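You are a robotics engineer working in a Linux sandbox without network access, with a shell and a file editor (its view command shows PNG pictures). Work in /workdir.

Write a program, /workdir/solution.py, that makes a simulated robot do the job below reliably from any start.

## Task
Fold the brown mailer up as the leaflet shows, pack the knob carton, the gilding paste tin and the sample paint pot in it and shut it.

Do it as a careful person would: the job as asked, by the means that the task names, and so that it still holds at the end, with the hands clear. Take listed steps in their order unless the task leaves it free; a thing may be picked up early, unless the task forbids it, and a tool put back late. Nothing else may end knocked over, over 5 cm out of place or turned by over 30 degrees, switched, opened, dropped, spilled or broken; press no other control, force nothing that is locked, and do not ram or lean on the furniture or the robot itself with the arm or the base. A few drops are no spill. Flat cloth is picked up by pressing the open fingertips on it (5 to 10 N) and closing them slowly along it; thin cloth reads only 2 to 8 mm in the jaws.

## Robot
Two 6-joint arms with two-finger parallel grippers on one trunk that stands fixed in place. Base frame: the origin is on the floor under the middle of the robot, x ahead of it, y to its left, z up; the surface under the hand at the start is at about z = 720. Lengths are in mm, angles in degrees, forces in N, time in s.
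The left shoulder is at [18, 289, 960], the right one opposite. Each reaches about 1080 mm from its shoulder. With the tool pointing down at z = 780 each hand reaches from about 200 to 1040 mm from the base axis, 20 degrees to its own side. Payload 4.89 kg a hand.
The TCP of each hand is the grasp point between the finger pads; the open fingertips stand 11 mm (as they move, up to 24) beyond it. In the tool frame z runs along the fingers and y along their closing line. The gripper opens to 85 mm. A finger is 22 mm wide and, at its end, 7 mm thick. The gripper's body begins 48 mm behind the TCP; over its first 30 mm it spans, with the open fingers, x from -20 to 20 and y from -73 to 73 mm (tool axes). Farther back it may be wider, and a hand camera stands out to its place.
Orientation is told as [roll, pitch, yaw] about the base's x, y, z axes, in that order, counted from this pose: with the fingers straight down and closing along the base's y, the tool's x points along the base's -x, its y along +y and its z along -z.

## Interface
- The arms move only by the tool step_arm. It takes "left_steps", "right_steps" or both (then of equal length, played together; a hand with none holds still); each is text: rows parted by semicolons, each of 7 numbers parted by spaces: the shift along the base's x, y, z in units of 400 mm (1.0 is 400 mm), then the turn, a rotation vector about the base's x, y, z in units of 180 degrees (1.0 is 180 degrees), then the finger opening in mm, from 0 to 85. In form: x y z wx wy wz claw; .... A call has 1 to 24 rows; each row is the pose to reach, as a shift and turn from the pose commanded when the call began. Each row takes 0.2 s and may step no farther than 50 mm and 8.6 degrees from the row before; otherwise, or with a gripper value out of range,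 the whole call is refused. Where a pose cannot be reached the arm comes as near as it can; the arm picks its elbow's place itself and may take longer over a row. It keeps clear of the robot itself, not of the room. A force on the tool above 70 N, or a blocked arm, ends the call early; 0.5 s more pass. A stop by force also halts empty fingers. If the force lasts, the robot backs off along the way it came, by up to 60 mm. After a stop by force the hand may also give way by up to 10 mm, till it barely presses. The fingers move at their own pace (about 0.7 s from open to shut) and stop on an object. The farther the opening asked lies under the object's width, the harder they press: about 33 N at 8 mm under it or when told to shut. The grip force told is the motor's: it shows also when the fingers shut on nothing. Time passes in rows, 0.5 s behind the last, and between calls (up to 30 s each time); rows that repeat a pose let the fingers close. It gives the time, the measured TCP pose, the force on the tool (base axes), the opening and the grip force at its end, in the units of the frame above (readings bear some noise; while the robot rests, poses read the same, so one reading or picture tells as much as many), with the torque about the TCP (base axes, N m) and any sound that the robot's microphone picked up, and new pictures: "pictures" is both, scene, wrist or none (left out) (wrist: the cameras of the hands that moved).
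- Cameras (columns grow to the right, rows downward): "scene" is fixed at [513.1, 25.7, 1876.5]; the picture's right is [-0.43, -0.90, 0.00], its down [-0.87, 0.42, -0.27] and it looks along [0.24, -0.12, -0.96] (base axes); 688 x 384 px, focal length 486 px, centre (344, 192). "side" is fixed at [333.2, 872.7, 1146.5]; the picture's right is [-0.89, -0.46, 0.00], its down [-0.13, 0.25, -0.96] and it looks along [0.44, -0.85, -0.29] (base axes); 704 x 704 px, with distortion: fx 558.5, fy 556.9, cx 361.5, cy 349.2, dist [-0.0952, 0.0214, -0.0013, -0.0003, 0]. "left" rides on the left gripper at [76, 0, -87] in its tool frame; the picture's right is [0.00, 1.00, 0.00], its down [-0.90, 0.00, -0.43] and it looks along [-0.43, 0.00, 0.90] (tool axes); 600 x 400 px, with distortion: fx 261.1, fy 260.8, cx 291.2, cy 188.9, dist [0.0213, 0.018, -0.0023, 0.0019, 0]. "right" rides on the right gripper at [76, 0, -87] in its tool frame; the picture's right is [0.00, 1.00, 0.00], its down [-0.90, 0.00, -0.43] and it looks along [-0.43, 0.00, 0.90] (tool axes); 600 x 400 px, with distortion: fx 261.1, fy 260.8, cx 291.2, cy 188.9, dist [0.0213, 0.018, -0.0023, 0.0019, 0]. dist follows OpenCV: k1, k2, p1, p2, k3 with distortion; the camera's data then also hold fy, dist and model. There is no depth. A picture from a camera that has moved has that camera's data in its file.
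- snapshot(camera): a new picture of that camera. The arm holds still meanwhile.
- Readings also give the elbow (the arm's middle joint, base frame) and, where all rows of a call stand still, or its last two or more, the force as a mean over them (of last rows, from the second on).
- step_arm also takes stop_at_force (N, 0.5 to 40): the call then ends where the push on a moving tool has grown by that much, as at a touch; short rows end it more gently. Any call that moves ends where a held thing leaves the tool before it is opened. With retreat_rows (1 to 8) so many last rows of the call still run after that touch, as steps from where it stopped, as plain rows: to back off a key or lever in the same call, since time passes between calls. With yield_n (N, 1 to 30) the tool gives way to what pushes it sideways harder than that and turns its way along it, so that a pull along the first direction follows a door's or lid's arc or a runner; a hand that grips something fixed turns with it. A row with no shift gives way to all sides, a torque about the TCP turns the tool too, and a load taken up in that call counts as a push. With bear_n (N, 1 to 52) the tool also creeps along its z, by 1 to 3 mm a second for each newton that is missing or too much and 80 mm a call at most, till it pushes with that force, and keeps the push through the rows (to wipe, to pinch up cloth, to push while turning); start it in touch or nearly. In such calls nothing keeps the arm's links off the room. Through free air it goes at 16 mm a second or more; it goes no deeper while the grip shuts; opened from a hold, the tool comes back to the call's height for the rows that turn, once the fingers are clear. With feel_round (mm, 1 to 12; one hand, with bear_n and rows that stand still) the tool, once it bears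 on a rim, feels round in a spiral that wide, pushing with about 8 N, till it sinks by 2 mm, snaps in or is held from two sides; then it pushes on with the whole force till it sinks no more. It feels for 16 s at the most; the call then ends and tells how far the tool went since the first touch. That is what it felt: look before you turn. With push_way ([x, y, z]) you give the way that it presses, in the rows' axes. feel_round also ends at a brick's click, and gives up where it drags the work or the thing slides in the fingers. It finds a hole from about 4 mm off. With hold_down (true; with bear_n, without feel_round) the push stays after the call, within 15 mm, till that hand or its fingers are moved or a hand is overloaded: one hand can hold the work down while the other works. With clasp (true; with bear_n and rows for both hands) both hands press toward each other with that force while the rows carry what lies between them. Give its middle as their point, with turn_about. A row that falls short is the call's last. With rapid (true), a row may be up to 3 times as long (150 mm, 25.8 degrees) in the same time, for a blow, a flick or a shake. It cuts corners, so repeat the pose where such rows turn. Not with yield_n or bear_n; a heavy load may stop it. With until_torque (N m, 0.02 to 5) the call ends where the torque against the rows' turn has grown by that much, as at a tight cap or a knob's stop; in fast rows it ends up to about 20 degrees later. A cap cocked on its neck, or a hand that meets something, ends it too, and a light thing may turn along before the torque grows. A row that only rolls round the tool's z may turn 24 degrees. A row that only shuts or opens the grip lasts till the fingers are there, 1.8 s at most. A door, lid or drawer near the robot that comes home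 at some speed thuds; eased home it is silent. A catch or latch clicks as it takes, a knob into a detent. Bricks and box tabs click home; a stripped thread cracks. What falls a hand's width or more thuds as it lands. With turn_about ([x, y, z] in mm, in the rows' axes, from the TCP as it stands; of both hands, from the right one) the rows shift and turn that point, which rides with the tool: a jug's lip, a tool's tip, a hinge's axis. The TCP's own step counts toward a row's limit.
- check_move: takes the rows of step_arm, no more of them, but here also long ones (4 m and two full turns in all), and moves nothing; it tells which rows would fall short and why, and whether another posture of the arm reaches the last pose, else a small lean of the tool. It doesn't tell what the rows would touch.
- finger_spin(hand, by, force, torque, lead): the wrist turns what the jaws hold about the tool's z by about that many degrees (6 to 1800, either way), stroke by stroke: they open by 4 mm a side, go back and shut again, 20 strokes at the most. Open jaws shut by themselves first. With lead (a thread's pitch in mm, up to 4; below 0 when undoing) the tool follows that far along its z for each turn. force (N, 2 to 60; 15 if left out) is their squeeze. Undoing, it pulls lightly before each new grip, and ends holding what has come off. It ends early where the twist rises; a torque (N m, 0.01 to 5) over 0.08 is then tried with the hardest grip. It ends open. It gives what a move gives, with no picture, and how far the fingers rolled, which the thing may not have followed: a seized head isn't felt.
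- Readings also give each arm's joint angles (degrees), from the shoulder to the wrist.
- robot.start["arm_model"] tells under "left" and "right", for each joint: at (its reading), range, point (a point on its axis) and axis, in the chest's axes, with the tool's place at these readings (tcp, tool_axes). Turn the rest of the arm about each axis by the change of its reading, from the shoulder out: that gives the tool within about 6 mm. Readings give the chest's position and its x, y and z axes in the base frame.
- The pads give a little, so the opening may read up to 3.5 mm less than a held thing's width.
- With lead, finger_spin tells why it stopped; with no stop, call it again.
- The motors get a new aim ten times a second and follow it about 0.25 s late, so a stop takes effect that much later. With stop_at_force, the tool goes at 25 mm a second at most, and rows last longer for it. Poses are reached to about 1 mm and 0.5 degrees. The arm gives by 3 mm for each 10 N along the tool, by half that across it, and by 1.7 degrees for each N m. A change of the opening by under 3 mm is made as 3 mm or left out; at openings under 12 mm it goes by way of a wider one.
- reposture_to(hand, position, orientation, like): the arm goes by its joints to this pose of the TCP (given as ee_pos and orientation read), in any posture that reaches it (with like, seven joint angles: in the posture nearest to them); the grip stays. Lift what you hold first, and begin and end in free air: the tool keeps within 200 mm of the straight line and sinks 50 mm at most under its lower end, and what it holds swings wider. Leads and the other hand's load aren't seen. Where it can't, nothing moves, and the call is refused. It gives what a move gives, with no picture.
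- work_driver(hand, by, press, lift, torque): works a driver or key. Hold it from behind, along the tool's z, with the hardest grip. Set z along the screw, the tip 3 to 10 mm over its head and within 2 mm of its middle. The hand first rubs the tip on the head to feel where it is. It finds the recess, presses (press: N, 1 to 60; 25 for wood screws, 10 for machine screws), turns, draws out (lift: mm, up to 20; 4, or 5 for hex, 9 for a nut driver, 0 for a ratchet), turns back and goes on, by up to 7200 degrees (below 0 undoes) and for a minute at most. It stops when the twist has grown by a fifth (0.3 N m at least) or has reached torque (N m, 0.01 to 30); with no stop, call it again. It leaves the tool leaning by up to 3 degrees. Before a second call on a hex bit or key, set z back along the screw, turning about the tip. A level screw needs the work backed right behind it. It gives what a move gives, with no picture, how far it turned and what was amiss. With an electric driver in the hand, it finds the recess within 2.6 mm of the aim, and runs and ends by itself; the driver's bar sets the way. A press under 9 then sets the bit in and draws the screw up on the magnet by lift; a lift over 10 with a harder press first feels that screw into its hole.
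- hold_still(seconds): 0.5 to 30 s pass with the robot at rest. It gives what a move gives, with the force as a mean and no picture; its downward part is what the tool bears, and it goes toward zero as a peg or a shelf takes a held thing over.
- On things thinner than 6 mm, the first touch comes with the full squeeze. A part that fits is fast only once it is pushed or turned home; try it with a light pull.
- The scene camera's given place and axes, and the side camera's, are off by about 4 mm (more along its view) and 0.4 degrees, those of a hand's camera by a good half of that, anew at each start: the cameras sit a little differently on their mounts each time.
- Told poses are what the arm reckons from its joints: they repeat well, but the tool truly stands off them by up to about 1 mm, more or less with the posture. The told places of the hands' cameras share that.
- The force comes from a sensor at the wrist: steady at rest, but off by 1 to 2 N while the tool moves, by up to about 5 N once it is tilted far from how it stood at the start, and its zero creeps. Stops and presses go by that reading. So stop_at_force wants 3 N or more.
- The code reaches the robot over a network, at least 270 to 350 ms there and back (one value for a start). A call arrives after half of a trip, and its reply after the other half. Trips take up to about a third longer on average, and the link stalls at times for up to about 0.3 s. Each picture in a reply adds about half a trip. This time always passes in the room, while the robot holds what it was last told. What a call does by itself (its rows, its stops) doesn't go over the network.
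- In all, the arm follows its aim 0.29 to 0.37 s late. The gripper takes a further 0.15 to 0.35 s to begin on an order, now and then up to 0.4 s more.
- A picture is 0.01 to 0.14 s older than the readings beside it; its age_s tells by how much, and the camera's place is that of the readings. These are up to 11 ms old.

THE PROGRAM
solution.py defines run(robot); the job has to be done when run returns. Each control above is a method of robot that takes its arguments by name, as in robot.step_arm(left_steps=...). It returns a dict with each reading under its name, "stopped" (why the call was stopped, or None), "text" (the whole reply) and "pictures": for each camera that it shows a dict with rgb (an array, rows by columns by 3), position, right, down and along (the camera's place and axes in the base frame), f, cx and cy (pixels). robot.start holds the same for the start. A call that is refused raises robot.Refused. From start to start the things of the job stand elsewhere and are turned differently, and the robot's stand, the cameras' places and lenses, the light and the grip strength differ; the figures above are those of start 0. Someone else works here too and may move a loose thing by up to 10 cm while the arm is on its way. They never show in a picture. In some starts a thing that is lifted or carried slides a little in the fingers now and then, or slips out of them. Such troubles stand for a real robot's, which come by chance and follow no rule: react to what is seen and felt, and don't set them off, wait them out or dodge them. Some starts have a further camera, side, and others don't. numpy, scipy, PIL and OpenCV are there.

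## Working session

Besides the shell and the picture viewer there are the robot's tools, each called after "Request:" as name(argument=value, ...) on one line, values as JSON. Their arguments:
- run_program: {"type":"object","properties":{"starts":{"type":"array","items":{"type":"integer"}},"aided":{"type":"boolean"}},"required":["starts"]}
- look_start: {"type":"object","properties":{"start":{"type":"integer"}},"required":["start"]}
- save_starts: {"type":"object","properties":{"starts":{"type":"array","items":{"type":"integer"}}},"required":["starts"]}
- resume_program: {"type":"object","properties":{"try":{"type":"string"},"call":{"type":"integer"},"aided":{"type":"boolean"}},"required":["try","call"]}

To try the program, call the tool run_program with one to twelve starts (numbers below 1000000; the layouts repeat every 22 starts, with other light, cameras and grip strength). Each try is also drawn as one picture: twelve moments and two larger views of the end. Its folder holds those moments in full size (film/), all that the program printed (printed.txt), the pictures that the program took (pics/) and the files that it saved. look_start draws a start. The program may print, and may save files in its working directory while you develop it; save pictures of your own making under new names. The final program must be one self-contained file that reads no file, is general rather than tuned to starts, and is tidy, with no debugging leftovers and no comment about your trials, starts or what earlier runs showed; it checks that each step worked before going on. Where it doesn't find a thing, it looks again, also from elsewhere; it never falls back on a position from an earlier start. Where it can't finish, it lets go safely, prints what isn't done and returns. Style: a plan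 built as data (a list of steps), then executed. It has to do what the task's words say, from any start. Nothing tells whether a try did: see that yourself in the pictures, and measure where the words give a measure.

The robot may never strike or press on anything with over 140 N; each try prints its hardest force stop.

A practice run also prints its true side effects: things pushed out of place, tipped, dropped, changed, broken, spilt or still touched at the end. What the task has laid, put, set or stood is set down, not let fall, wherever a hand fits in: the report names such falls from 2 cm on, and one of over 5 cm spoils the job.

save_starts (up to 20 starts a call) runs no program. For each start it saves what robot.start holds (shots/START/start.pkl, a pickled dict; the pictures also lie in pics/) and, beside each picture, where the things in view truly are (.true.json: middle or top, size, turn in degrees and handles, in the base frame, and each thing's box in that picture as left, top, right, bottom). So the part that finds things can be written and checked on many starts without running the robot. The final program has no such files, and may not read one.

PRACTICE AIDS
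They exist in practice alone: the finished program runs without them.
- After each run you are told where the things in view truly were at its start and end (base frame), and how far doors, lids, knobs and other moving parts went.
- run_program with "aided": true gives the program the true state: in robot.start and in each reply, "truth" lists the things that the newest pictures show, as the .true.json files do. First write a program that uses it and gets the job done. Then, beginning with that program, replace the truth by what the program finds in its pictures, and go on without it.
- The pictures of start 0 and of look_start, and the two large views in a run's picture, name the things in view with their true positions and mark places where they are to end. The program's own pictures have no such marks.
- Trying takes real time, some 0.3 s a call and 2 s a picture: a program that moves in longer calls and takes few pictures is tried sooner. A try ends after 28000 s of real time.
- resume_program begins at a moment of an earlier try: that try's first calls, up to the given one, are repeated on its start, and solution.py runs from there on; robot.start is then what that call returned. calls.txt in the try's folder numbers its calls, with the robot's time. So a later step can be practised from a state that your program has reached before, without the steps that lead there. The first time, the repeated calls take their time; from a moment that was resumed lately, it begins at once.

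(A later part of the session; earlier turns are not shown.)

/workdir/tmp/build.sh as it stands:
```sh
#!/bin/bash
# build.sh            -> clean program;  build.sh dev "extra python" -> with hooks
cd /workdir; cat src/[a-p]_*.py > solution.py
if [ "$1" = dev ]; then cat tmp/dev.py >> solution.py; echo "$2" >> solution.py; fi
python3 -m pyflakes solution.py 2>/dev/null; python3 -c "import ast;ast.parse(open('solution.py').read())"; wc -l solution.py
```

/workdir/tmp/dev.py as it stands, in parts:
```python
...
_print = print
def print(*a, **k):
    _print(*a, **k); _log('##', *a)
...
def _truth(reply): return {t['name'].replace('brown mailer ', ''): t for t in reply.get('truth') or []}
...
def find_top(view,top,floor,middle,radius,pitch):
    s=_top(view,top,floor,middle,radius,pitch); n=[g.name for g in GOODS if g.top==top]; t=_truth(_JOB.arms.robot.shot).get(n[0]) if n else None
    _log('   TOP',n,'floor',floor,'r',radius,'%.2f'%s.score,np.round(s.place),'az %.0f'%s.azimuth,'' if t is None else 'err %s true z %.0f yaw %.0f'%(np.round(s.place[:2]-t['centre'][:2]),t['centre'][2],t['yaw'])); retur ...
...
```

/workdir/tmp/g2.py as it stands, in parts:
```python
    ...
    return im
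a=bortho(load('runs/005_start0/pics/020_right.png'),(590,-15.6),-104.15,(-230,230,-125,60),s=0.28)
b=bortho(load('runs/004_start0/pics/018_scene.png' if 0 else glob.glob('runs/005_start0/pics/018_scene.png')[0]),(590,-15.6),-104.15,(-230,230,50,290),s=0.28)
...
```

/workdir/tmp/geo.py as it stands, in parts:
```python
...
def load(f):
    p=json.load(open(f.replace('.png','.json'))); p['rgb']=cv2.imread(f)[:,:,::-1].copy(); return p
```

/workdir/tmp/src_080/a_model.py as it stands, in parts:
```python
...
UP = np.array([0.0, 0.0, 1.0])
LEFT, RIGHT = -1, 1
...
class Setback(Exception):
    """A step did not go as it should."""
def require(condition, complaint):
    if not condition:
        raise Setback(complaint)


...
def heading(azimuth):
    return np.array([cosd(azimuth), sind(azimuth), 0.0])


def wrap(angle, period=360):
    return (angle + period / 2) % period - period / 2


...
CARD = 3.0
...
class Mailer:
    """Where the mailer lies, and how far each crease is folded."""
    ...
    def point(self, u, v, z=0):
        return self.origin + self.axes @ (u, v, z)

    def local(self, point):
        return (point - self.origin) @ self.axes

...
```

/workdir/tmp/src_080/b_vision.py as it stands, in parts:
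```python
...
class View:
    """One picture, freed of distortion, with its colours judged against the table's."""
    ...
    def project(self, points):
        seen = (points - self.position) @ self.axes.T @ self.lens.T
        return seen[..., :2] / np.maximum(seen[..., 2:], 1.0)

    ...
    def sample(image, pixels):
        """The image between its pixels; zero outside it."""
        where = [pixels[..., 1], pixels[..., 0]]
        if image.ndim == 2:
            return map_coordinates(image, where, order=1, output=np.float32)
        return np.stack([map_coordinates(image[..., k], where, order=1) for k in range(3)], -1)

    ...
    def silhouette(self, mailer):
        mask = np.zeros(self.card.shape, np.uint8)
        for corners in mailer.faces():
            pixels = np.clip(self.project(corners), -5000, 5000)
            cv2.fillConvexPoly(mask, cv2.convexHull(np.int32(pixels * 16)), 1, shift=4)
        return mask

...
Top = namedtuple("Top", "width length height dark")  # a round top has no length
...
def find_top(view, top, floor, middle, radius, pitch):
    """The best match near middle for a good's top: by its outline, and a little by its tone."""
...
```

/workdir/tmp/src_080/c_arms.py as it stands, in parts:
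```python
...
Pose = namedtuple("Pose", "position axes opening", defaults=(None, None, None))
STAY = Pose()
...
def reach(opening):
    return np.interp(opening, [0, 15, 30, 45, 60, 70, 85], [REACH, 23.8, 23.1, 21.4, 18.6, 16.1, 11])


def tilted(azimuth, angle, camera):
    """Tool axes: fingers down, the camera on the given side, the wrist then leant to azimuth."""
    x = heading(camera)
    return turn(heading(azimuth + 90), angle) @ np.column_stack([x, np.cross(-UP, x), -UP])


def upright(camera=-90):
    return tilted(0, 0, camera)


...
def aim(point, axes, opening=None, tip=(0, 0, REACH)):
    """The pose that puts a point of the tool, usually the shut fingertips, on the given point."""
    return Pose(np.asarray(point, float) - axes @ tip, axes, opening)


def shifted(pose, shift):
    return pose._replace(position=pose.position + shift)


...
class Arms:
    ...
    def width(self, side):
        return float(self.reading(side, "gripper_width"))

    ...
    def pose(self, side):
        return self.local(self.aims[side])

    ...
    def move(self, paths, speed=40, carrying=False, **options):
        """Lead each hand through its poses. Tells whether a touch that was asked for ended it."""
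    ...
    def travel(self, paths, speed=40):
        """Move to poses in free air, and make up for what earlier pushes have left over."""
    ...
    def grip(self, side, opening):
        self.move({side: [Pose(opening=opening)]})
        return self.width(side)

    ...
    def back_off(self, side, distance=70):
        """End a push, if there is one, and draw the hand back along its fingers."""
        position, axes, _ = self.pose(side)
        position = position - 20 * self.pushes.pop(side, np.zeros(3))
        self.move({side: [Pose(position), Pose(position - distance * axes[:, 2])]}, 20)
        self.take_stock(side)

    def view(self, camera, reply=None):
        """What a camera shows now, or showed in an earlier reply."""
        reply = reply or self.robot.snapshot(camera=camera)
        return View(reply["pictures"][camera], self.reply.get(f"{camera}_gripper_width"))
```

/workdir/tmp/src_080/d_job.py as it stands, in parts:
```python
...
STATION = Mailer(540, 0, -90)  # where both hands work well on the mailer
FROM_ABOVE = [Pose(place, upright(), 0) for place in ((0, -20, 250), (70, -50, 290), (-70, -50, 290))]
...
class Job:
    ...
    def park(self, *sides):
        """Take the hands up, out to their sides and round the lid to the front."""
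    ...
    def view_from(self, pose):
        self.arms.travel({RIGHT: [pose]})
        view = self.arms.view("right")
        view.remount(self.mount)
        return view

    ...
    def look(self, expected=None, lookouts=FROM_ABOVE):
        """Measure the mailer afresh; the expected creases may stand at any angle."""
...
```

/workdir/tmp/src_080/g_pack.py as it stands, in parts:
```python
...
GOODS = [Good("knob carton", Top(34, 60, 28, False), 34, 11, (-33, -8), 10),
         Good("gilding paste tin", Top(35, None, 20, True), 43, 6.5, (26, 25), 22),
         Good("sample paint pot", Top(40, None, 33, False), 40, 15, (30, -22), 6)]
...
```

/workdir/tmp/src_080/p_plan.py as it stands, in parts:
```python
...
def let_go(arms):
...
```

```bash
cd /workdir && python3 -c "
import json,glob
f=sorted(glob.glob('shots/*/pics/*scene*.true.json'))[0]
d=json.load(open(f)); print(d.keys())
for k,v in d.items():
    if isinstance(v,list):
        for t in v:
            if isinstance(t,dict) and 'mailer' not in t['name']: print(t)
"; cat tmp/after_goods.py; cat tmp/sub.py; cat src/e_place.py | head -80
```

```text
dict_keys(['time_s', 'things'])
{'name': 'knob carton', 'centre': [803.0, -414.0, 743.0], 'size': [34.0, 60.0, 28.0], 'yaw': 97.0, 'tilt': 0, 'foot_top_z': [729.0, 757.0], 'box': [440, 127, 467, 156]}
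{'name': 'gilding paste tin', 'centre': [719.0, -425.0, 739.0], 'size': [43.0, 43.0, 21.0], 'yaw': 97.0, 'tilt': 0, 'foot_top_z': [729.0, 750.0], 'box': [464, 159, 483, 178]}
{'name': 'sample paint pot', 'centre': [635.0, -436.0, 745.0], 'size': [40.0, 40.0, 33.0], 'yaw': 97.0, 'tilt': 0, 'foot_top_z': [729.0, 762.0], 'box': [486, 186, 506, 205]}
{'name': 'order board', 'centre': [719.0, -425.0, 724.0], 'size': [130.0, 260.0, 9.0], 'yaw': 97.0, 'tilt': 0, 'foot_top_z': [720.0, 729.0], 'box': [421, 117, 525, 227]}
LAST=2
def AFTER(job):
    job.park(); job.arms.frame=STATION
    job.view_from(Pose((460,190,360),upright(),0)); T=_truth(job.arms.robot.shot); out={'vantage':(job.arms.robot.n,T),'mount':job.mount}
    for n in ('gilding paste tin','knob carton','sample paint pot'):
        if n in T:
            p=STATION.local(np.array(T[n]['centre'])); job.view_from(Pose((p[0],p[1]+76,130),upright(),70)); out[n]=(job.arms.robot.n,_truth(job.arms.robot.shot))
    _pickle.dump(out,open('goods.pkl','wb'))
def sub(f,a,b):
    f='/workdir/src/'+f; s=open(f).read(); assert s.count(a)==1,(f,a,s.count(a)); open(f,'w').write(s.replace(a,b))


# ---------------------------------------------------------------- laying the blank square

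PIVOT = (0, 45)  # the middle of the flat blank's weight
# Pairs of edge points, each with the way to push there, that turn the blank anticlockwise.
COUPLES = [(((185, -52.5), 90), ((-185, 52.5), -90)),
           (((76.5, 243), 180), ((-141, -80), 0)),
           (((70, -114), 90), ((-109, 206.5), -70))]


def find_blank(job):
    """Find the flat blank anywhere on the bench, then measure it from above."""
    if job.mailer is STATION:
        views = [job.arms.view(name, job.arms.robot.start) for name in ("scene", "right", "left")]
        job.mailer = search_place(views, STATION, range(0, 360, 4))
    job.arms.frame = STATION
    job.arms.travel({LEFT: [shifted(parked(LEFT), (-40, 0, 60))]})
    for offset in ((0, -30, 330), (80, -120, 360), (-60, -60, 290)):
        middle = STATION.local(job.mailer.point(*PIVOT))
        view = job.view_from(Pose(middle + offset, upright(), 0))
        mailer, _, share = fit_mailer([view], job.mailer, mount=job.mount)
        if share < GOOD_FIT:
            found = search_place([view, job.arms.view("scene")], job.mailer, range(0, 360, 4))
            mailer, _, share = fit_mailer([view], found, mount=job.mount)
        if share >= GOOD_FIT:
            job.mailer = mailer
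            return view
    raise Setback("the blank is not to be seen")


def cloth_on(mailer, view):
    """If a cloth lies over the blank's edge, a spot on it that is clear of the blank."""
    points, outward, _ = mailer.rims()
    covered = view.sample(view.cloth, view.project(points + 3 * outward)) > 0.5
    if covered.sum() < 2:
        return None
    middle = points[covered].mean(axis=0)
    spots = np.array([middle + radius * heading(azimuth)
                      for radius in (22, 30, 40) for azimuth in range(0, 360, 15)])
    spots = spots[[np.linalg.norm(points - spot, axis=1).min() > 19 for spot in spots]]
    depth = view.sample(cv2.GaussianBlur(view.cloth, (0, 0), 5), view.project(spots + 10 * UP))
    return spots[np.argmax(depth - 0.01 * np.linalg.norm(spots - middle, axis=1))]


def misplacement(mailer):
    """How far the blank has to be shifted, and turned, to lie at the station."""
    return (STATION.point(*PIVOT) - mailer.point(*PIVOT)) @ STATION.axes, wrap(-90 - mailer.yaw)


def drag_blank(arms, mailer, shift, cloth):
    """Pull the blank along under the shut fingertips, which slip a little on it.

    A cloth that lies on it is pinned meanwhile, so that it stays where it is.
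    """
    side = RIGHT if cloth is None else LEFT
    if cloth is not None:
        arms.hold_down(RIGHT, *STATION.local(cloth)[:2], tilted(-60, 25, -90), 15, thickness=45)
    start = STATION.local(mailer.point(0, 30, CARD)) + 12 * unit(shift)
    arms.travel({side: [aim(start + 80 * UP, upright(), 0), aim(start + 8 * UP, upright())]})
    require(arms.touch(side, aim(start - 5 * UP, upright())), "no card under the hand")
    pressed = shifted(arms.pose(side), -UP * (6 if cloth is None else 14))
    arms.move({side: [pressed, shifted(pressed, shift / 0.72), STAY]}, 20)
    arms.back_off(side)
    if cloth is not None:
        arms.back_off(RIGHT, 150)


def turn_blank(arms, mailer, angle):
    """Turn the blank about its middle, pushing on two cut edges, as far as the hands can."""
    choices = []
    for couple in COUPLES:
        couple = [((np.sign(angle) * u, v), way if angle > 0 else 180 - way)
                  for (u, v), way in couple]
        couple.sort(key=lambda push: -mailer.point(*push[0])[1])
        x, y, _ = mailer.point(*couple[0][0]) - mailer.point(*couple[1][0])
        skew = np.degrees(np.arctan2(-x, y))
        part = np.clip(skew + angle, -55, 55) - skew
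        if abs(skew) <= 55:
            choices.append((abs(angle - part) + 0.01 * max(abs(skew), abs(skew + part)), part, couple))
```

```bash
cd /workdir && cat > tmp/x2.py <<'EOF'
LAST=0
def AFTER(job):
    arms=job.arms; job.mailer=Mailer(540,900,-90); arms.frame=STATION; OUT=[]
    job.park()
    def shot(pos,tag):
        job.view_from(Pose(pos,upright(),0)); T=_truth(arms.robot.shot); P=arms.robot.shot['pictures']['right']
        OUT.append((tag,dict(P),{k:v for k,v in T.items() if k in [g.name for g in GOODS]+['order board']})); return T
    def pictures(good,tag,near):
        T=shot(near+(0,30,300),(good.name,tag,'mid'))
        if good.name not in T: return None
        t=T[good.name]; p=STATION.local(np.array(t['centre']))*(1,1,0); _print(good.name,tag,t['centre'],'yaw',t['yaw'],'tilt',t['tilt'])
        for k,o in enumerate([(120,200,360),(-130,40,340),(0,76,170),(0,45,170),(0,-10,170)]): T=shot(p+o,(good.name,tag,k))
        return T.get(good.name)
    for good,zone in zip(GOODS,[(300,-130),(400,-110),(330,-30)]):
        try:
            zone=np.array([*zone,0.0])
            t=shot((470,230,390),(good.name,'start','far')).get(good.name) or shot((330,320,330),(good.name,'start','far'))[good.name]
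            for turn_no in range(2):
                c=STATION.local(np.array(t['centre'])); w=60 if good.top.length else good.width
                cam=180
                if turn_no==0:
                    cam=t['yaw']+90+(0 if good.top.length else 90)
                    cam=wrap(cam+70,180)-70
                    flip=abs(wrap(cam-180))<90
                    first=cam
                    arms.travel({RIGHT:[aim(c+90*UP,tilted(cam,0,cam),w+20,(0,0,reach(w)-4))]})
                    arms.move({RIGHT:[aim(c,tilted(cam,0,cam),None,(0,0,reach(w)-4))]},10); arms.grip(RIGHT,w-4)
                    arms.move({RIGHT:[aim(c+80*UP,tilted(cam,0,cam),None,(0,0,reach(w)-4)),aim(zone+100*UP,upright(-90),None,(0,0,reach(w)-4)),aim(zone+100*UP,upright(180),None,(0,0,reach(w)-4)),aim(zone+(c[2]-9+1)*UP,upright(180),None,(0,0,reach(w)-4)),STAY,STAY]},20)
                    arms.grip(RIGHT,w+20); c=zone+(c[2]-9)*UP; arms.back_off(RIGHT)
                tip=(0,0,reach(w)-3)
                arms.travel({RIGHT:[aim(c+80*UP,tilted(180,20,180),w+20,tip),aim(c+30*UP,tilted(180,20,180),None,tip)]})
                arms.move({RIGHT:[aim(c+1*UP,tilted(180,20,180),None,tip)]},10); _print('grip',arms.grip(RIGHT,w-4))
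                end=c*(1,1,0)+UP*((24 if turn_no==0 else 22))
                arms.move({RIGHT:[aim(c+50*UP,tilted(180,20,180),None,tip),aim(c+50*UP,tilted(0,70,180),None,tip),aim(end,tilted(0,70,180),None,tip),STAY,STAY]},10)
                arms.grip(RIGHT,w+20); arms.back_off(RIGHT); arms.travel({RIGHT:[shifted(arms.pose(RIGHT),100*UP),Pose(zone+200*UP,upright(),0)]})
                t=pictures(good,turn_no,zone)
        except Exception as e:
            _print('ERR',repr(e)); let_go(arms)
    _pickle.dump(OUT,open('lies.pkl','wb'))
EOF
tmp/build.sh dev "exec('''$(cat tmp/x2.py)''')"
```

```text
1483 solution.py
```

Request:
run_program(starts=[3,4], aided=true)

```text
start 3: the program ran to its end; ended at 294 s after 142 calls; force stops 0; side effects: none; picture: runs/081_start3/film.png
truly, at the start (base frame, mm): brown mailer middle [692.0, -54.0, 721.0], turned -98.0 degrees; knob carton middle [873.0, -492.0, 743.0], turned 67.0 degrees; brown mailer inside top [696.0, -55.0, 723.0], turned -98.0 degrees; gilding paste tin middle [794.0, -460.0, 739.0], turned 67.0 degrees; sample paint pot middle [716.0, -427.0, 745.0], turned 67.0 degrees; brown mailer left front ear middle [624.0, 71.0, 721.0], turned to -0.0 degrees (shut 90.0, open 0.0); brown mailer front wall middle [607.0, -43.0, 721.0], turned to 0.0 degrees (shut 90.0, open 0.0); brown mailer left outer wall middle [708.0, 67.0, 721.0], turned to -0.0 degrees (shut 90.0, open 0.0); brown mailer left wall top middle [713.0, 99.0, 721.0], turned to 0.0 degrees (shut 90.0, open 0.0); brown mailer right front ear middle [593.0, -157.0, 721.0], turned to -0.0 degrees (shut 90.0, open 0.0); brown mailer left inner wall middle [717.0, 131.0, 721.0], turned to 0.0 degrees (shut 90.0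, open 0.0); brown mailer right outer wall middle [675.0, -176.0, 721.0], turned to -0.0 degrees (shut 90.0, open 0.0); brown mailer left back ear middle [791.0, 48.0, 721.0], turned to 0.0 degrees (shut 90.0, open 0.0); brown mailer back wall middle [777.0, -66.0, 721.0], turned to -0.0 degrees (shut 90.0, open 0.0); brown mailer right inner wall middle [667.0, -239.0, 721.0], turned to 0.0 degrees (shut 90.0, open 0.0); brown mailer right wall top middle [671.0, -208.0, 721.0], turned to 0.0 degrees (shut 90.0, open 0.0)
truly, at the end (base frame, mm): brown mailer middle [692.0, -54.0, 721.0], turned -98.0 degrees; knob carton middle [409.0, -299.0, 734.0], turned 90.0 degrees; brown mailer inside top [696.0, -55.0, 723.0], turned -98.0 degrees; gilding paste tin middle [427.0, -396.0, 731.0], turned -7.0 degrees; sample paint pot middle [507.0, -329.0, 736.0], turned -8.0 degrees; brown mailer right inner wall middle [667.0, -239.0, 721.0], turned to 0.0 degrees (shut 90.0, open 0.0); brown mailer right front ear middle [593.0, -157.0, 721.0], turned to -0.0 degrees (shut 90.0, open 0.0); brown mailer right wall top middle [671.0, -208.0, 721.0], turned to 0.0 degrees (shut 90.0, open 0.0); brown mailer left front ear middle [624.0, 71.0, 721.0], turned to -0.0 degrees (shut 90.0, open 0.0); brown mailer right outer wall middle [675.0, -176.0, 721.0], turned to -0.0 degrees (shut 90.0, open 0.0); brown mailer left inner wall middle [717.0, 131.0, 721.0], turned to 0.0 degrees (shut 90.0, open 0.0); brown mailer left wall top middle [713.0, 99.0, 721.0], turned to 0.0 degrees (shut 90.0, open 0.0); brown mailer left outer wall middle [708.0, 67.0, 721.0], turned to -0.0 degrees (shut 90.0, open 0.0); brown mailer right back ear middle [760.0, -179.0, 721.0], turned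 to 0.0 degrees (shut 90.0, open 0.0); brown mailer front wall middle [607.0, -43.0, 721.0], turned to 0.0 degrees (shut 90.0, open 0.0); order board middle [794.0, -460.0, 724.0], turned 67.0 degrees
truly, parts that move: brown mailer left front ear turns from 90 (shut) to 0 (open) degrees: -0 at the start, -0 to -0 on the way, -0 at the end; brown mailer front wall turns from 90 (shut) to 0 (open) degrees: 0 at the start, 0 to 0 on the way, 0 at the end; brown mailer left outer wall turns from 90 (shut) to 0 (open) degrees: -0 at the start, -0 to -0 on the way, -0 at the end; brown mailer left wall top turns from 90 (shut) to 0 (open) degrees: 0 at the start, 0 to 0 on the way, 0 at the end; brown mailer right front ear turns from 90 (shut) to 0 (open) degrees: -0 at the start, -0 to -0 on the way, -0 at the end; brown mailer left inner wall turns from 90 (shut) to 0 (open) degrees: 0 at the start, 0 to 0 on the way, 0 at the end; brown mailer right outer wall turns from 90 (shut) to 0 (open) degrees: -0 at the start, -0 to -0 on the way, -0 at the end; brown mailer left back ear turns from 90 (shut) to 0 (open) degrees: 0 at the start, 0 to 0 on the way, 0 at the end
The mailer is folded, packed and shut.
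grip 59.3
knob carton 0 [410.0, -300.0, 737.0] yaw 178.0 tilt 90
grip 59.3
knob carton 1 [409.0, -299.0, 734.0] yaw 90.0 tilt 180
grip 42.8
gilding paste tin 0 [427.0, -397.0, 741.0] yaw 0.0 tilt 83
grip 42.4
gilding paste tin 1 [427.0, -396.0, 731.0] yaw -7.0 tilt 180
grip 39.5
sample paint pot 0 [508.0, -330.0, 740.0] yaw 0.0 tilt 87
grip 39.5
sample paint pot 1 [507.0, -329.0, 736.0] yaw -8.0 tilt 180
sim 293 real 437 calls 142

start 4: the program ran to its end; ended at 234 s after 107 calls; force stops 0; side effects: none; picture: runs/081_start4/film.png
truly, at the start (base frame, mm): brown mailer middle [711.0, -16.0, 721.0], turned -94.0 degrees; knob carton middle [793.0, -467.0, 743.0], turned 73.0 degrees; brown mailer inside top [715.0, -17.0, 723.0], turned -94.0 degrees; gilding paste tin middle [712.0, -443.0, 739.0], turned 73.0 degrees; sample paint pot middle [630.0, -418.0, 745.0], turned 73.0 degrees; brown mailer front wall middle [626.0, -10.0, 721.0], turned to 0.0 degrees (shut 90.0, open 0.0); brown mailer left front ear middle [635.0, 104.0, 721.0], turned to -0.0 degrees (shut 90.0, open 0.0); brown mailer left outer wall middle [719.0, 106.0, 721.0], turned to -0.0 degrees (shut 90.0, open 0.0); brown mailer right front ear middle [618.0, -125.0, 721.0], turned to -0.0 degrees (shut 90.0, open 0.0); brown mailer back wall middle [796.0, -23.0, 721.0], turned to -0.0 degrees (shut 90.0, open 0.0); brown mailer right outer wall middle [702.0, -139.0, 721.0], turned to -0.0 degrees (shut 90.0, open 0.0); brown mailer left wall top middle [722.0, 138.0, 721.0], turned to 0.0 degrees (shut 90.0, open 0.0); brown mailer left back ear middle [803.0, 92.0, 721.0], turned to 0.0 degrees (shut 90.0, open 0.0); brown mailer right wall top middle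 [699.0, -171.0, 721.0], turned to 0.0 degrees (shut 90.0, open 0.0); brown mailer left inner wall middle [724.0, 170.0, 721.0], turned to 0.0 degrees (shut 90.0, open 0.0); order board middle [712.0, -443.0, 724.0], turned 73.0 degrees
truly, at the end (base frame, mm): brown mailer middle [711.0, -16.0, 721.0], turned -94.0 degrees; knob carton middle [410.0, -298.0, 734.0], turned 90.0 degrees; brown mailer inside top [715.0, -17.0, 723.0], turned -94.0 degrees; gilding paste tin middle [424.0, -396.0, 741.0], turned 131.0 degrees; sample paint pot middle [629.0, -400.0, 749.0], turned 153.0 degrees; order board middle [712.0, -443.0, 724.0], turned 73.0 degrees; brown mailer right inner wall middle [697.0, -203.0, 721.0], turned to 0.0 degrees (shut 90.0, open 0.0); brown mailer right wall top middle [699.0, -171.0, 721.0], turned to 0.0 degrees (shut 90.0, open 0.0); brown mailer right outer wall middle [702.0, -139.0, 721.0], turned to -0.0 degrees (shut 90.0, open 0.0); brown mailer right front ear middle [618.0, -125.0, 721.0], turned to -0.0 degrees (shut 90.0, open 0.0); brown mailer right back ear middle [786.0, -137.0, 721.0], turned to 0.0 degrees (shut 90.0, open 0.0); brown mailer left front ear middle [635.0, 104.0, 721.0], turned to -0.0 degrees (shut 90.0, open 0.0); brown mailer right lid wing middle [873.0, -132.0, 721.0], turned to 0.0 degrees (shut 90.0, open 0.0); brown mailer left inner wall middle [724.0, 170.0, 721.0], turned to 0.0 degrees (shut 90.0, open 0.0); brown mailer left wall top middle [722.0, 138.0, 721.0], turned to 0.0 degrees (shut 90.0, open 0.0); brown mailer left outer wall middle [719.0, 106.0, 721.0], turned to -0.0 degrees (shut 90.0, open 0.0)
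truly, parts that move: brown mailer front wall turns from 90 (shut) to 0 (open) degrees: 0 at the start, 0 to 0 on the way, 0 at the end; brown mailer left front ear turns from 90 (shut) to 0 (open) degrees: -0 at the start, -0 to -0 on the way, -0 at the end; brown mailer left outer wall turns from 90 (shut) to 0 (open) degrees: -0 at the start, -0 to -0 on the way, -0 at the end; brown mailer right front ear turns from 90 (shut) to 0 (open) degrees: -0 at the start, -0 to -0 on the way, -0 at the end; brown mailer back wall turns from 90 (shut) to 0 (open) degrees: -0 at the start, -0 to -0 on the way, -0 at the end; brown mailer right outer wall turns from 90 (shut) to 0 (open) degrees: -0 at the start, -0 to -0 on the way, -0 at the end; brown mailer left wall top turns from 90 (shut) to 0 (open) degrees: 0 at the start, 0 to 0 on the way, 0 at the end; brown mailer left back ear turns from 90 (shut) to 0 (open) degrees: 0 at the start, 0 to 0 on the way, 0 at the end
The mailer is folded, packed and shut.
grip 59.5
knob carton 0 [410.0, -299.0, 737.0] yaw 0.0 tilt 90
grip 59.5
knob carton 1 [410.0, -298.0, 734.0] yaw 90.0 tilt 180
grip 42.7
ERR Setback('a hand was stopped: stopped in row 5 (right hand): the arm was blocked (forearm on something outside); the commanded pose is now the measured one')
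  while letting go: a hand was stopped: stopped in row 4 (right hand): the arm was blocked (forearm on something outside); the commanded pose is now the measured one
grip 35.5
sample paint pot 0 [630.0, -402.0, 745.0] yaw 91.0 tilt 0
grip 39.6
ERR Setback('a hand was stopped: stopped in row 4 (right hand): the arm was blocked (forearm on something outside); the commanded pose is now the measured one')
  while letting go: a hand was stopped: stopped in row 4 (right hand): the arm was blocked (forearm on something outside); the commanded pose is now the measured one
sim 234 real 323 calls 107
```

```bash
cd /workdir && python3 -c "
import pickle,cv2,numpy as np
O=pickle.load(open('runs/081_start3/lies.pkl','rb'))
rows=[]
cur={}
for tag,P,T in O:
    if tag[1] in (0,1) and tag[0] in T:
        b=T[tag[0]]['box']; cx,cy=(b[0]+b[2])//2,(b[1]+b[3])//2
        im=cv2.copyMakeBorder(np.asarray(P['rgb'])[...,::-1],80,80,80,80,0)[cy+20:cy+140,cx+20:cx+140]
        cur.setdefault(tag[:2],[]).append(cv2.resize(im,None,fx=1.6,fy=1.6,interpolation=cv2.INTER_CUBIC))
for k,v in cur.items():
    while len(v)<6: v.append(v[0]*0)
    rows.append(np.hstack(v))
cv2.imwrite('tmp/v.png',np.vstack(rows))"
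```

```text
Traceback (most recent call last):
  File "<string>", line 8, in <module>
    b=T[tag[0]]['box']; cx,cy=(b[0]+b[2])//2,(b[1]+b[3])//2
      ~~~~~~~~~^^^^^^^
KeyError: 'box'
```

View /workdir/tmp/v.png

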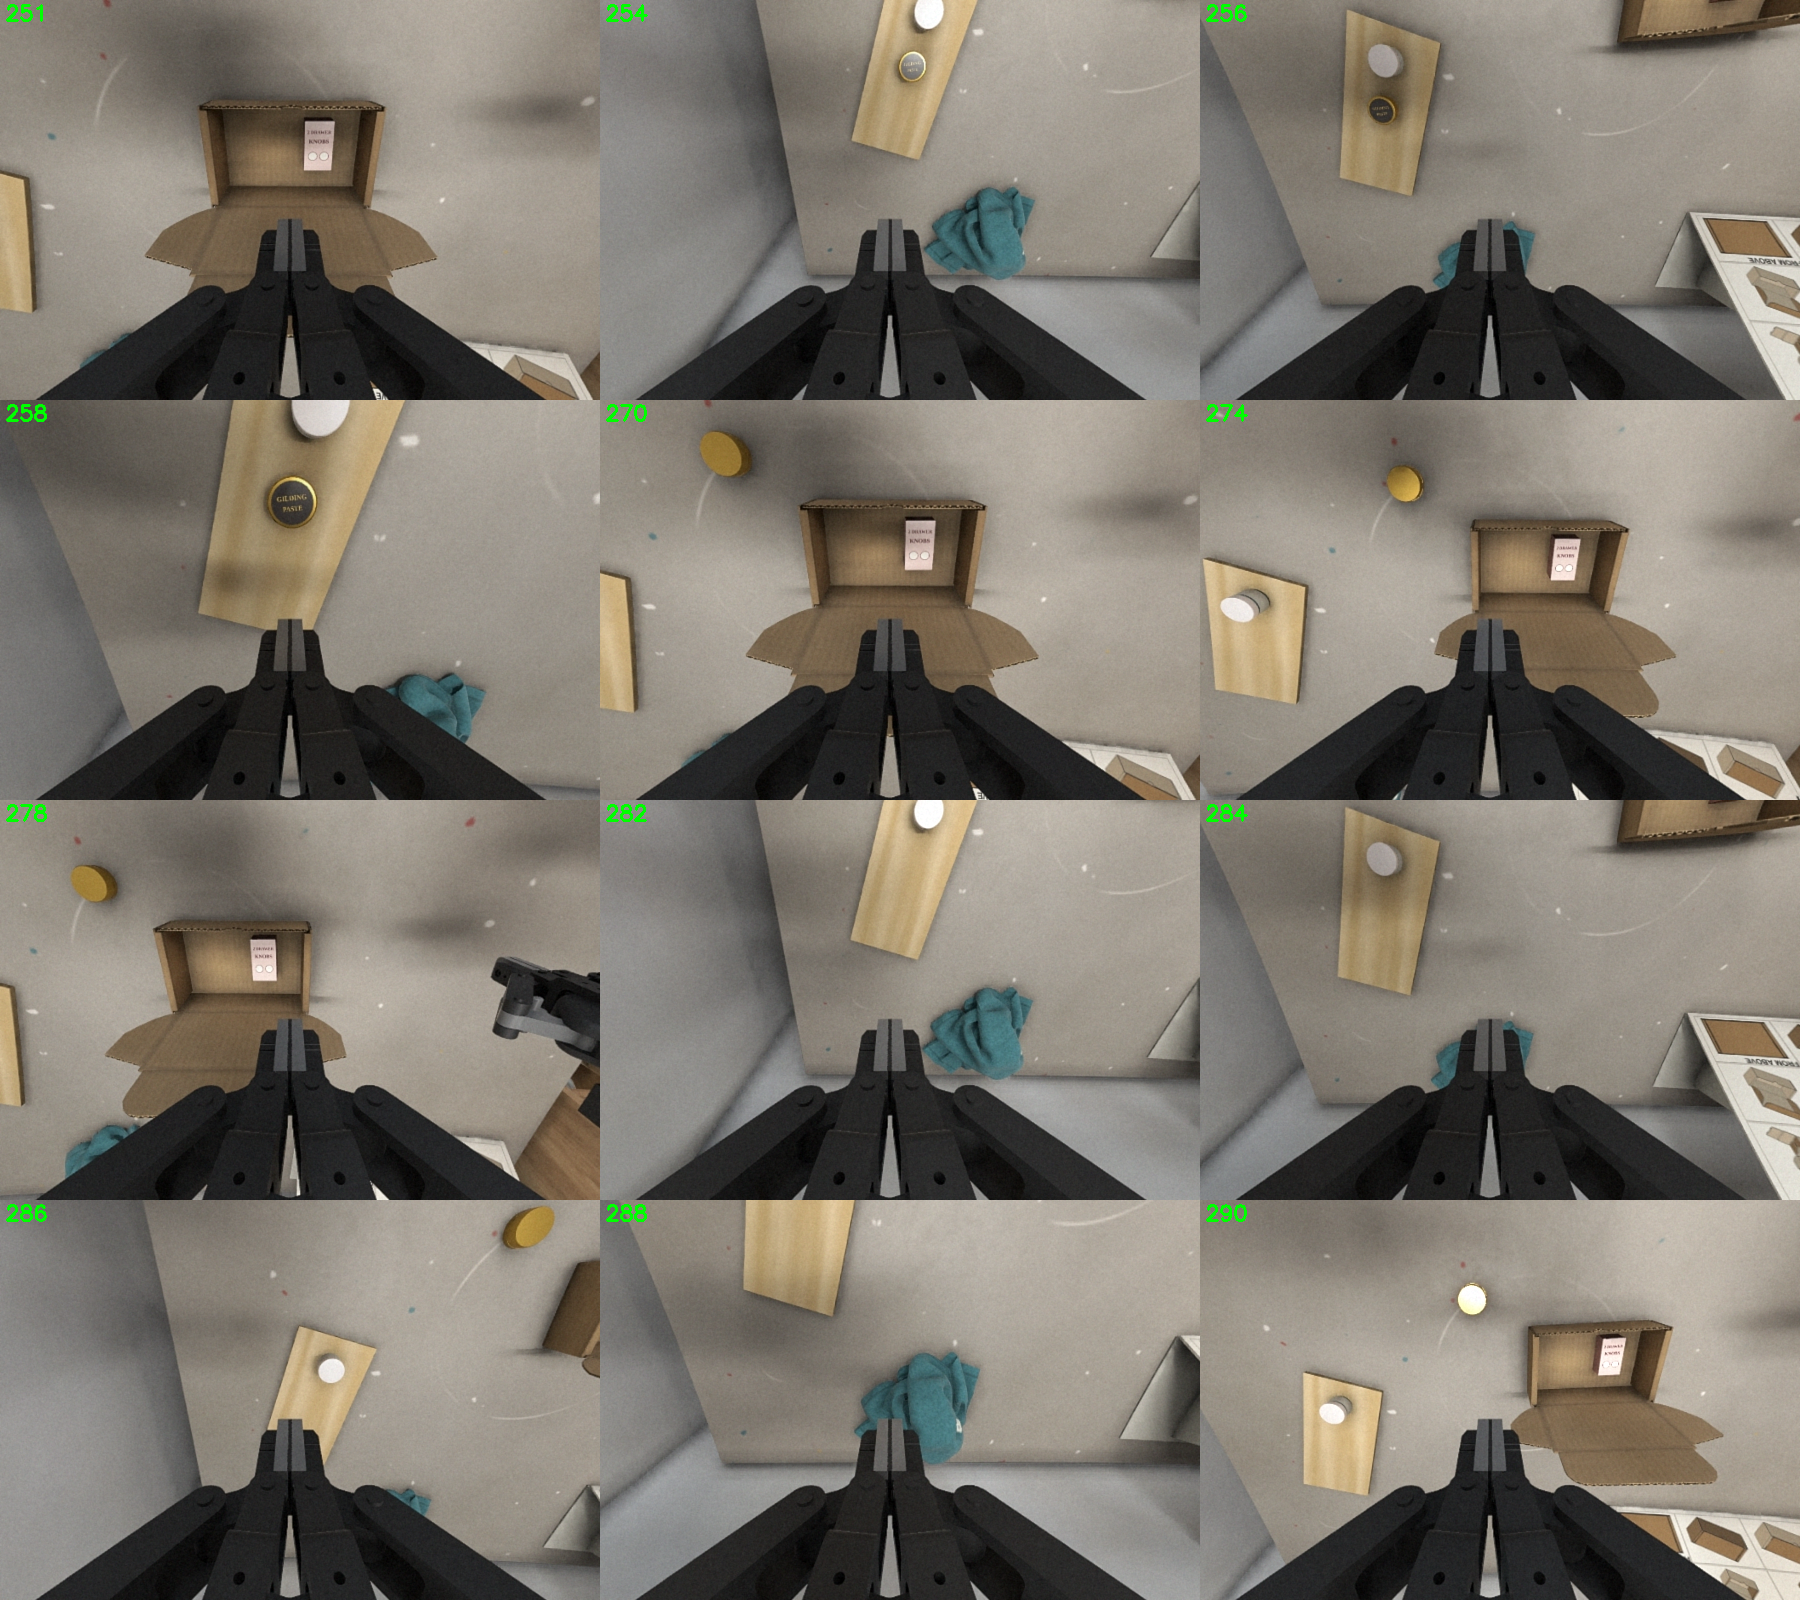

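```bash
cd /workdir && cat > tmp/crops.py <<'EOF'
import sys; exec(open('/workdir/tmp/off.py').read())
O=pickle.load(open(sys.argv[1],'rb')); rows=[]; cur={}
for tag,P,T in O:
    if tag[1] in (0,1) and tag[0] in T:
        v=View(P,0); cx,cy=np.clip(np.int32(v.project(np.array(T[tag[0]]['centre']))),0,(599,399))
        im=cv2.copyMakeBorder(v.rgb[...,::-1].astype(np.uint8),80,80,80,80,0)[cy+20:cy+140,cx+20:cx+140]
        cur.setdefault(tag[:2],[]).append(cv2.resize(im,None,fx=1.6,fy=1.6,interpolation=cv2.INTER_CUBIC))
for k,v in cur.items():
    while len(v)<6: v.append(v[0]*0)
    rows.append(np.hstack(v))
cv2.imwrite('/workdir/tmp/v2.png',np.vstack(rows))
EOF
python3 tmp/crops.py runs/081_start3/lies.pkl && echo ok
```

```text
ok
```

View /workdir/tmp/v2.png

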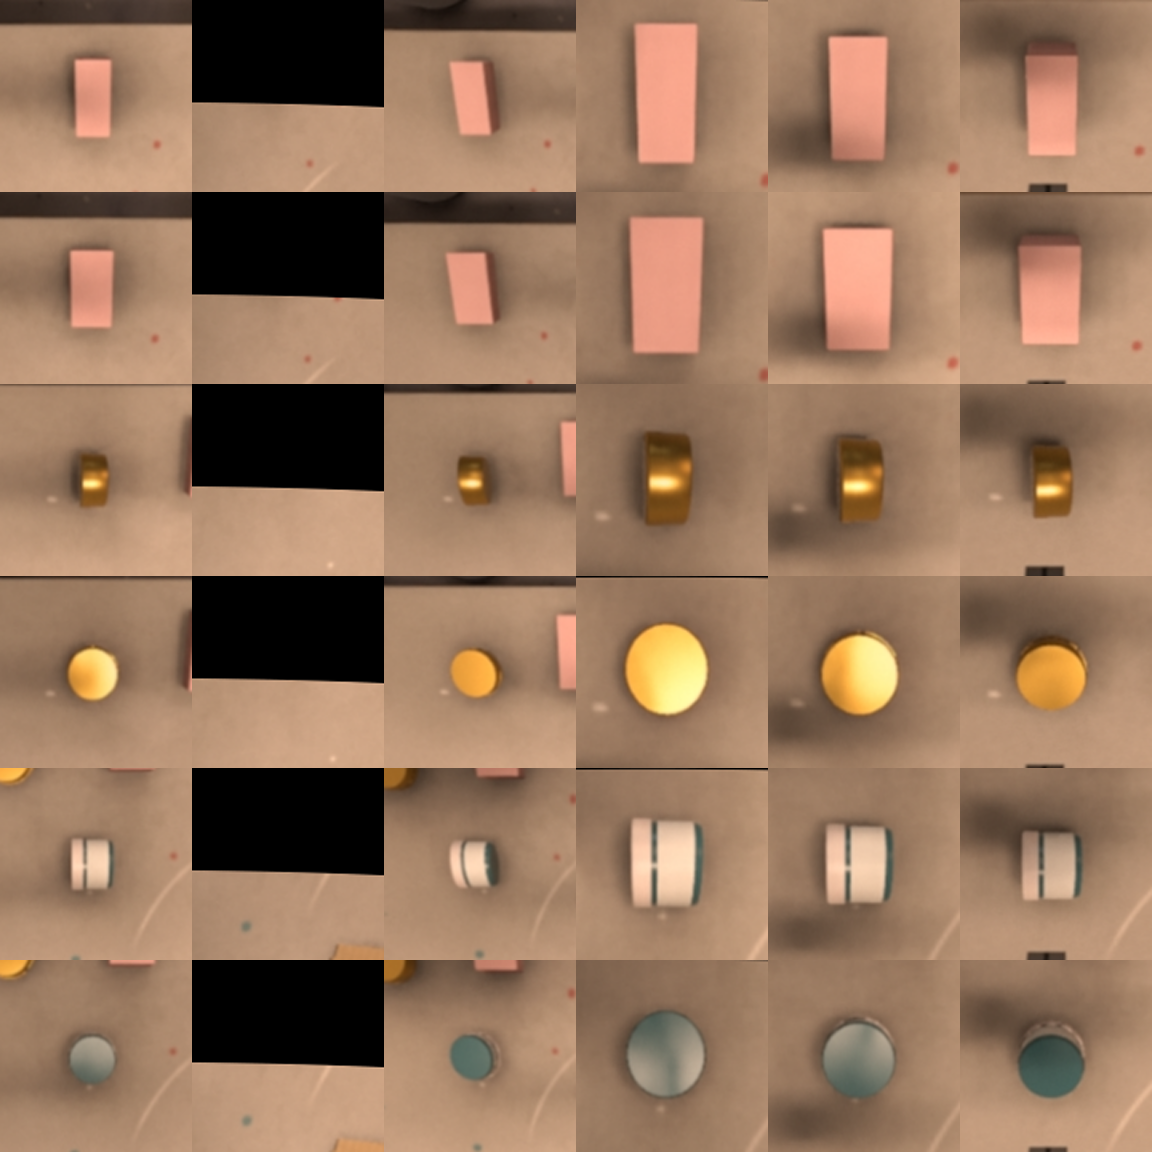

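```bash
cd /workdir && cat > tmp/lies.py <<'EOF'
import sys; exec(open('/workdir/tmp/off.py').read())
L={'knob carton':[Top(34,60,28,False),Top(28,60,34,False)],
   'gilding paste tin':[Top(35,None,20,True),Top(41,None,20,True),Top(21,43,26,True)],
   'sample paint pot':[Top(40,None,33,False),Top(37,None,33,False),Top(33,39,24,False)]}
for f in sys.argv[1:]:
  for tag,P,T in pickle.load(open(f,'rb')):
    if tag[1] in (0,1) and tag[0] in T and tag[2]!=0:
        v=View(P,0); c=np.array(T[tag[0]]['centre']); o=''
        for top in L[tag[0]]:
            s=find_top(v,top,0,c,12,1 if tag[2] in (2,3,4) else 2); o+=' | %.2f %s az%d'%(s.score,np.round(s.place[:2]-c[:2]),s.azimuth)
        print(tag[0][:6],T[tag[0]]['tilt'],tag[2],o)
EOF
python3 tmp/lies.py runs/081_start3/lies.pkl
```

```text
knob c 90 mid  | 1.00 [ 0. -4.] az0 | 1.13 [ 0. -4.] az0
knob c 90 1  | 1.00 [ 0. -6.] az0 | 1.11 [ 0. -4.] az0
knob c 90 2  | 0.91 [ 0. -6.] az0 | 1.13 [ 0. -4.] az0
knob c 90 3  | 0.83 [ 1. -1.] az0 | 1.13 [ 0. -4.] az0
knob c 90 4  | 0.70 [ 1. -6.] az0 | 0.89 [ 0. -4.] az0
knob c 180 mid  | 1.10 [ 0. -4.] az0 | 0.98 [-2. -4.] az0
knob c 180 1  | 1.09 [ 0. -6.] az0 | 0.98 [-2. -4.] az0
knob c 180 2  | 1.14 [ 0. -4.] az0 | 0.78 [ 0. -7.] az0
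knob c 180 3  | 1.15 [ 0. -4.] az0 | 0.78 [-1. -7.] az0
knob c 180 4  | 1.06 [ 0. -4.] az0 | 0.73 [-2. -7.] az0
gildin 83 mid  | 0.93 [-8. -6.] az0 | 1.01 [ 0. -6.] az0 | 0.86 [ 0. -4.] az0
gildin 83 1  | 0.88 [-8. -6.] az0 | 1.01 [ 0. -4.] az0 | 0.73 [ 0. -6.] az172
gildin 83 2  | 0.73 [ 4. -6.] az0 | 0.73 [-1. -7.] az0 | 0.93 [ 0. -3.] az178
gildin 83 3  | 0.86 [-7. -6.] az0 | 0.66 [-1. -8.] az0 | 0.89 [-1. -3.] az178
gildin 83 4  | 0.66 [-7. -6.] az0 | 0.56 [-7. -9.] az0 | 0.94 [ 0. -3.] az178
gildin 180 mid  | 0.68 [ 0. -4.] az0 | 0.95 [ 0. -4.] az0 | 0.44 [ -4. -12.] az12
gildin 180 1  | 0.93 [ 0. -4.] az0 | 1.02 [ 0. -6.] az0 | 0.42 [-2.  6.] az168
gildin 180 2  | 0.46 [1. 0.] az0 | 0.93 [-1. -4.] az0 | 0.25 [ -6. -10.] az128
gildin 180 3  | 0.47 [-3.  0.] az0 | 0.99 [ 0. -4.] az0 | 0.39 [  0. -12.] az16
gildin 180 4  | 0.57 [ 2. -7.] az0 | 1.04 [ 1. -4.] az0 | 0.44 [ -6. -11.] az172
sample 87 mid  | 0.79 [-2. -8.] az0 | 0.81 [ 0. -4.] az0 | 1.01 [ 0. -6.] az0
sample 87 1  | 0.81 [-2. 10.] az0 | 0.81 [-2. -8.] az0 | 0.94 [  0. -10.] az0
sample 87 2  | 0.69 [ 0. -9.] az0 | 0.72 [ 0. -3.] az0 | 0.99 [ 0. -6.] az0
sample 87 3  | 0.72 [-1. -8.] az0 | 0.74 [-1. -3.] az0 | 1.03 [ 0. -6.] az0
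sample 87 4  | 0.57 [-3. -2.] az0 | 0.63 [-2. -3.] az0 | 0.93 [ 0. -6.] az0
sample 180 mid  | 0.87 [ 0. -4.] az0 | 1.01 [ 0. -4.] az0 | 0.62 [-6. -4.] az84
sample 180 1  | 1.07 [ 0. -4.] az0 | 1.06 [ 0. -2.] az0 | 0.70 [ 0. -6.] az104
sample 180 2  | 0.91 [ 0. -7.] az0 | 1.07 [ 0. -4.] az0 | 0.61 [ 1. -4.] az116
sample 180 3  | 0.79 [-2. -6.] az0 | 0.99 [ 1. -4.] az0 | 0.51 [-5. -5.] az92
sample 180 4  | 1.04 [ 0. -4.] az0 | 1.09 [-1. -4.] az0 | 0.58 [ 4. -4.] az154
```

```bash
cd /workdir && cat > src/g_pack.py <<'EOF'


# ---------------------------------------------------------------- packing

# A lie is one way for a good to rest: what shows of it from above, its width in the jaws, and how
# far above its bottom the fingertips hold it. The first is upright; a fall may bring on the others.
# The wrist leans away from the standing lid, the more so the nearer the spot in the tray is to it.
Lie = namedtuple("Lie", "top width grip")
Good = namedtuple("Good", "name spot lean lies")
GOODS = [Good("knob carton", (-33, -8), 10, [Lie(Top(34, 60, 28, False), 34, 11),
                                             Lie(Top(28, 60, 34, False), 28, 14)]),
         Good("gilding paste tin", (26, 25), 22, [Lie(Top(35, None, 20, True), 43, 6.5),
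                                                  Lie(Top(41, None, 20, True), 42, 6.5),
                                                  Lie(Top(21, 43, 26, True), 21, 15)]),
         Good("sample paint pot", (30, -22), 6, [Lie(Top(40, None, 33, False), 40, 15),
                                                 Lie(Top(37, None, 33, False), 38, 15),
                                                 Lie(Top(33, 39, 24, False), 33, 15)])]
BOARD = 9.0  # thickness of the board that the goods wait on
VANTAGES = [(470, 230, 390), (270, 170, 360), (480, 20, 330), (330, 320, 330), (150, -60, 340)]
TRAY = np.array([95, 58, 0])  # half its outer size
GATE = (165, -25)  # beside the tray, where a good is lifted over the wall
SEEN = 0.93


def look_past_mailer(job, position):
    view = job.view_from(Pose(position, upright(), 0))
    view.clear &= view.silhouette(job.mailer) == 0
    return view


def sight(view, lies, floor, middle, radius, pitch):
    """The best match for any of the lies, and the lie that it is for."""
    return max(((find_top(view, lie.top, floor, middle, radius, pitch), lie) for lie in lies),
               key=lambda match: match[0].score)


def measure_good(job, good, place):
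    """See a good from close above; a second, slanting view gets round a gloss on its top."""
    height = 170 if abs(job.mailer.local(place)[0]) > 160 else 260
    for offset in (45, -10):
        view = look_past_mailer(job, STATION.local(place) + (0, offset, height))
        middle = sight(view, good.lies, BOARD, place, 110, 2)[0].place
        around = view.project(middle + 36 * np.array([heading(a) for a in range(0, 360, 10)]))
        floor = BOARD if np.median(view.sample(view.card, around)) > 0 else 0
        sighting, lie = sight(view, good.lies, floor, middle, 10, 1)
        if sighting.score >= SEEN:
            break
    return sighting, lie


def find_good(job, good):
    """Search for a good from afar, then measure it. Also gives its lie and its neighbours."""
    job.arms.frame = STATION
    for vantage in VANTAGES:
        view = look_past_mailer(job, vantage)
        rough, *others = [sight(view, other.lies, BOARD, STATION.point(*vantage[:2]), 290, 2)[0]
                          for other in GOODS[GOODS.index(good):]]
        if rough.score < SEEN:
            continue
        close, lie = measure_good(job, good, rough.place)
        if close.score >= SEEN:
            return close, lie, [other.place for other in others if other.score >= SEEN
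                                and np.linalg.norm(other.place - close.place) > 25]
    raise Setback(f"the {good.name} is not to be seen")


def holding(lie, lean, place, camera=-90, opening=None):
    """The pose in which the hand holds a good whose bottom is at the place."""
    return aim(place + lie.grip * UP, tilted(camera, lean, camera), opening,
               (0, 0, reach(lie.width)))


def camera_side(job, sighting, lie, neighbours):
    """How to turn the hand: across an oblong good, else so that the jaws miss what is nearest."""
    place = job.mailer.local(sighting.place)
    nearest = min([np.clip(place, -TRAY, TRAY) - place, *neighbours], key=np.linalg.norm)
    azimuth = np.degrees(np.arctan2(nearest[1], nearest[0]))
    if lie.top.length:
        azimuth = sighting.azimuth - job.mailer.yaw
    return wrap(azimuth + 70, 180) - 70


def set_down(arms, side, depth, opening):
    """Lower what the hand holds until it stands, and let go of it."""
    arms.move({side: [shifted(arms.pose(side), -depth * UP)]}, 3, True, stop_at_force=3)
    arms.grip(side, min(opening, 85))


def pack(job, good):
    arms = job.arms
    sighting, lie, neighbours = find_good(job, good)
    arms.frame = job.mailer
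    held = partial(holding, lie, good.lean)
    place = job.mailer.local(sighting.place)
    neighbours = [job.mailer.local(other) - place for other in neighbours]
    camera = camera_side(job, sighting, lie, neighbours)

    arms.travel({RIGHT: [held(place + 80 * UP, camera, lie.width + 20),
                         held(place + 40 * UP, camera)]})
    require(not arms.move({RIGHT: [held(place, camera)]}, 5, stop_at_force=4),
            f"the fingers met something on their way round the {good.name}")
    require(-2.5 < arms.grip(RIGHT, lie.width - 4) - lie.width < 4,
            f"the {good.name} is not between the fingers")

    start, gate, spot = place * (1, 1, 0), np.array([*GATE, 0.0]), np.array([*good.spot, CARD])
    way = np.linspace(0, gate - place, 50)[:, :2]
    height = 20 * UP
    if place[0] < GATE[0]:
        height = 82 * UP
    elif any(np.linalg.norm(way - other[:2], axis=1).min() < 75 for other in neighbours):
        height = 47 * UP
    over_wall = [held(gate + 82 * UP), held(spot + 79 * UP)]
    arms.move({RIGHT: [held(start + height, camera), STAY, held(gate + height), STAY,
                       over_wall[0], STAY, STAY, over_wall[1], STAY]}, 25, True)
    require(arms.width(RIGHT) > lie.width - 2.5, f"the {good.name} is no longer in the hand")
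    if arms.move({RIGHT: [held(spot + 17 * UP)]}, 5, True, stop_at_force=4):
        arms.move({RIGHT: [over_wall[1], STAY, STAY, over_wall[0], STAY,
                           held(gate + (40, 0, 20))]}, 25, True)
        raise Setback(f"there is no room for the {good.name}")
    set_down(arms, RIGHT, 23, lie.width + 6)
    arms.travel({RIGHT: [shifted(arms.pose(RIGHT), 80 * UP), STAY, over_wall[0]]}, 25)


def check_packed(job, good):
    for first in range(len(FROM_ABOVE)):
        view = job.look(lookouts=FROM_ABOVE[first:])
        sighting, _ = sight(view, good.lies, CARD, job.mailer.origin, 80, 1)
        u, v, _ = job.mailer.local(sighting.place)
        if sighting.score >= SEEN and abs(u) < 70 and abs(v) < 42:
            return
    raise Setback(f"the {good.name} is not in the tray")
EOF
grep -n "GOODS\|good\.\(top\|width\|grip\)" src/*.py tmp/dev.py | grep -v g_pack
sed -i 's/if g.top==top\]/if top in [l.top for l in g.lies]]/; s/_log(.   TOP.,n,/_log("   TOP",n,tuple(top)[:3],/' tmp/dev.py; grep -n "TOP" tmp/dev.py | cut -c1-120
for d in runs/080_start135 runs/080_start141; do ls $d/pics | grep png | tr '\n' ' ' | sed 's/_right.png//g'; echo; done
```

```text
src/p_plan.py:40:      for good in GOODS),
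tmp/dev.py:62:    s=_top(view,top,floor,middle,radius,pitch); n=[g.name for g in GOODS if g.top==top]; t=_truth(_JOB.arms.robot.shot).get(n[0]) if n else None
63:    _log("   TOP",n,tuple(top)[:3],'floor',floor,'r',radius,'%.2f'%s.score,np.round(s.place),'az %.0f'%s.azimuth,'' i
000_left.png 000 000_scene.png 000_side.png 004 013 025 027 030 032 054 074 089 106 123 145 166 196 223 226 228 242 245 247 260 263 265 278 306 310 326 
000_left.png 000 000_scene.png 000_side.png 004 013 030 031_scene.png 040 052 053_scene.png 055 058 060 083 100 114 130 147 167 187 217 244 247 249 262 266 268 270 283 286 288 290 303 330 334 350 
```

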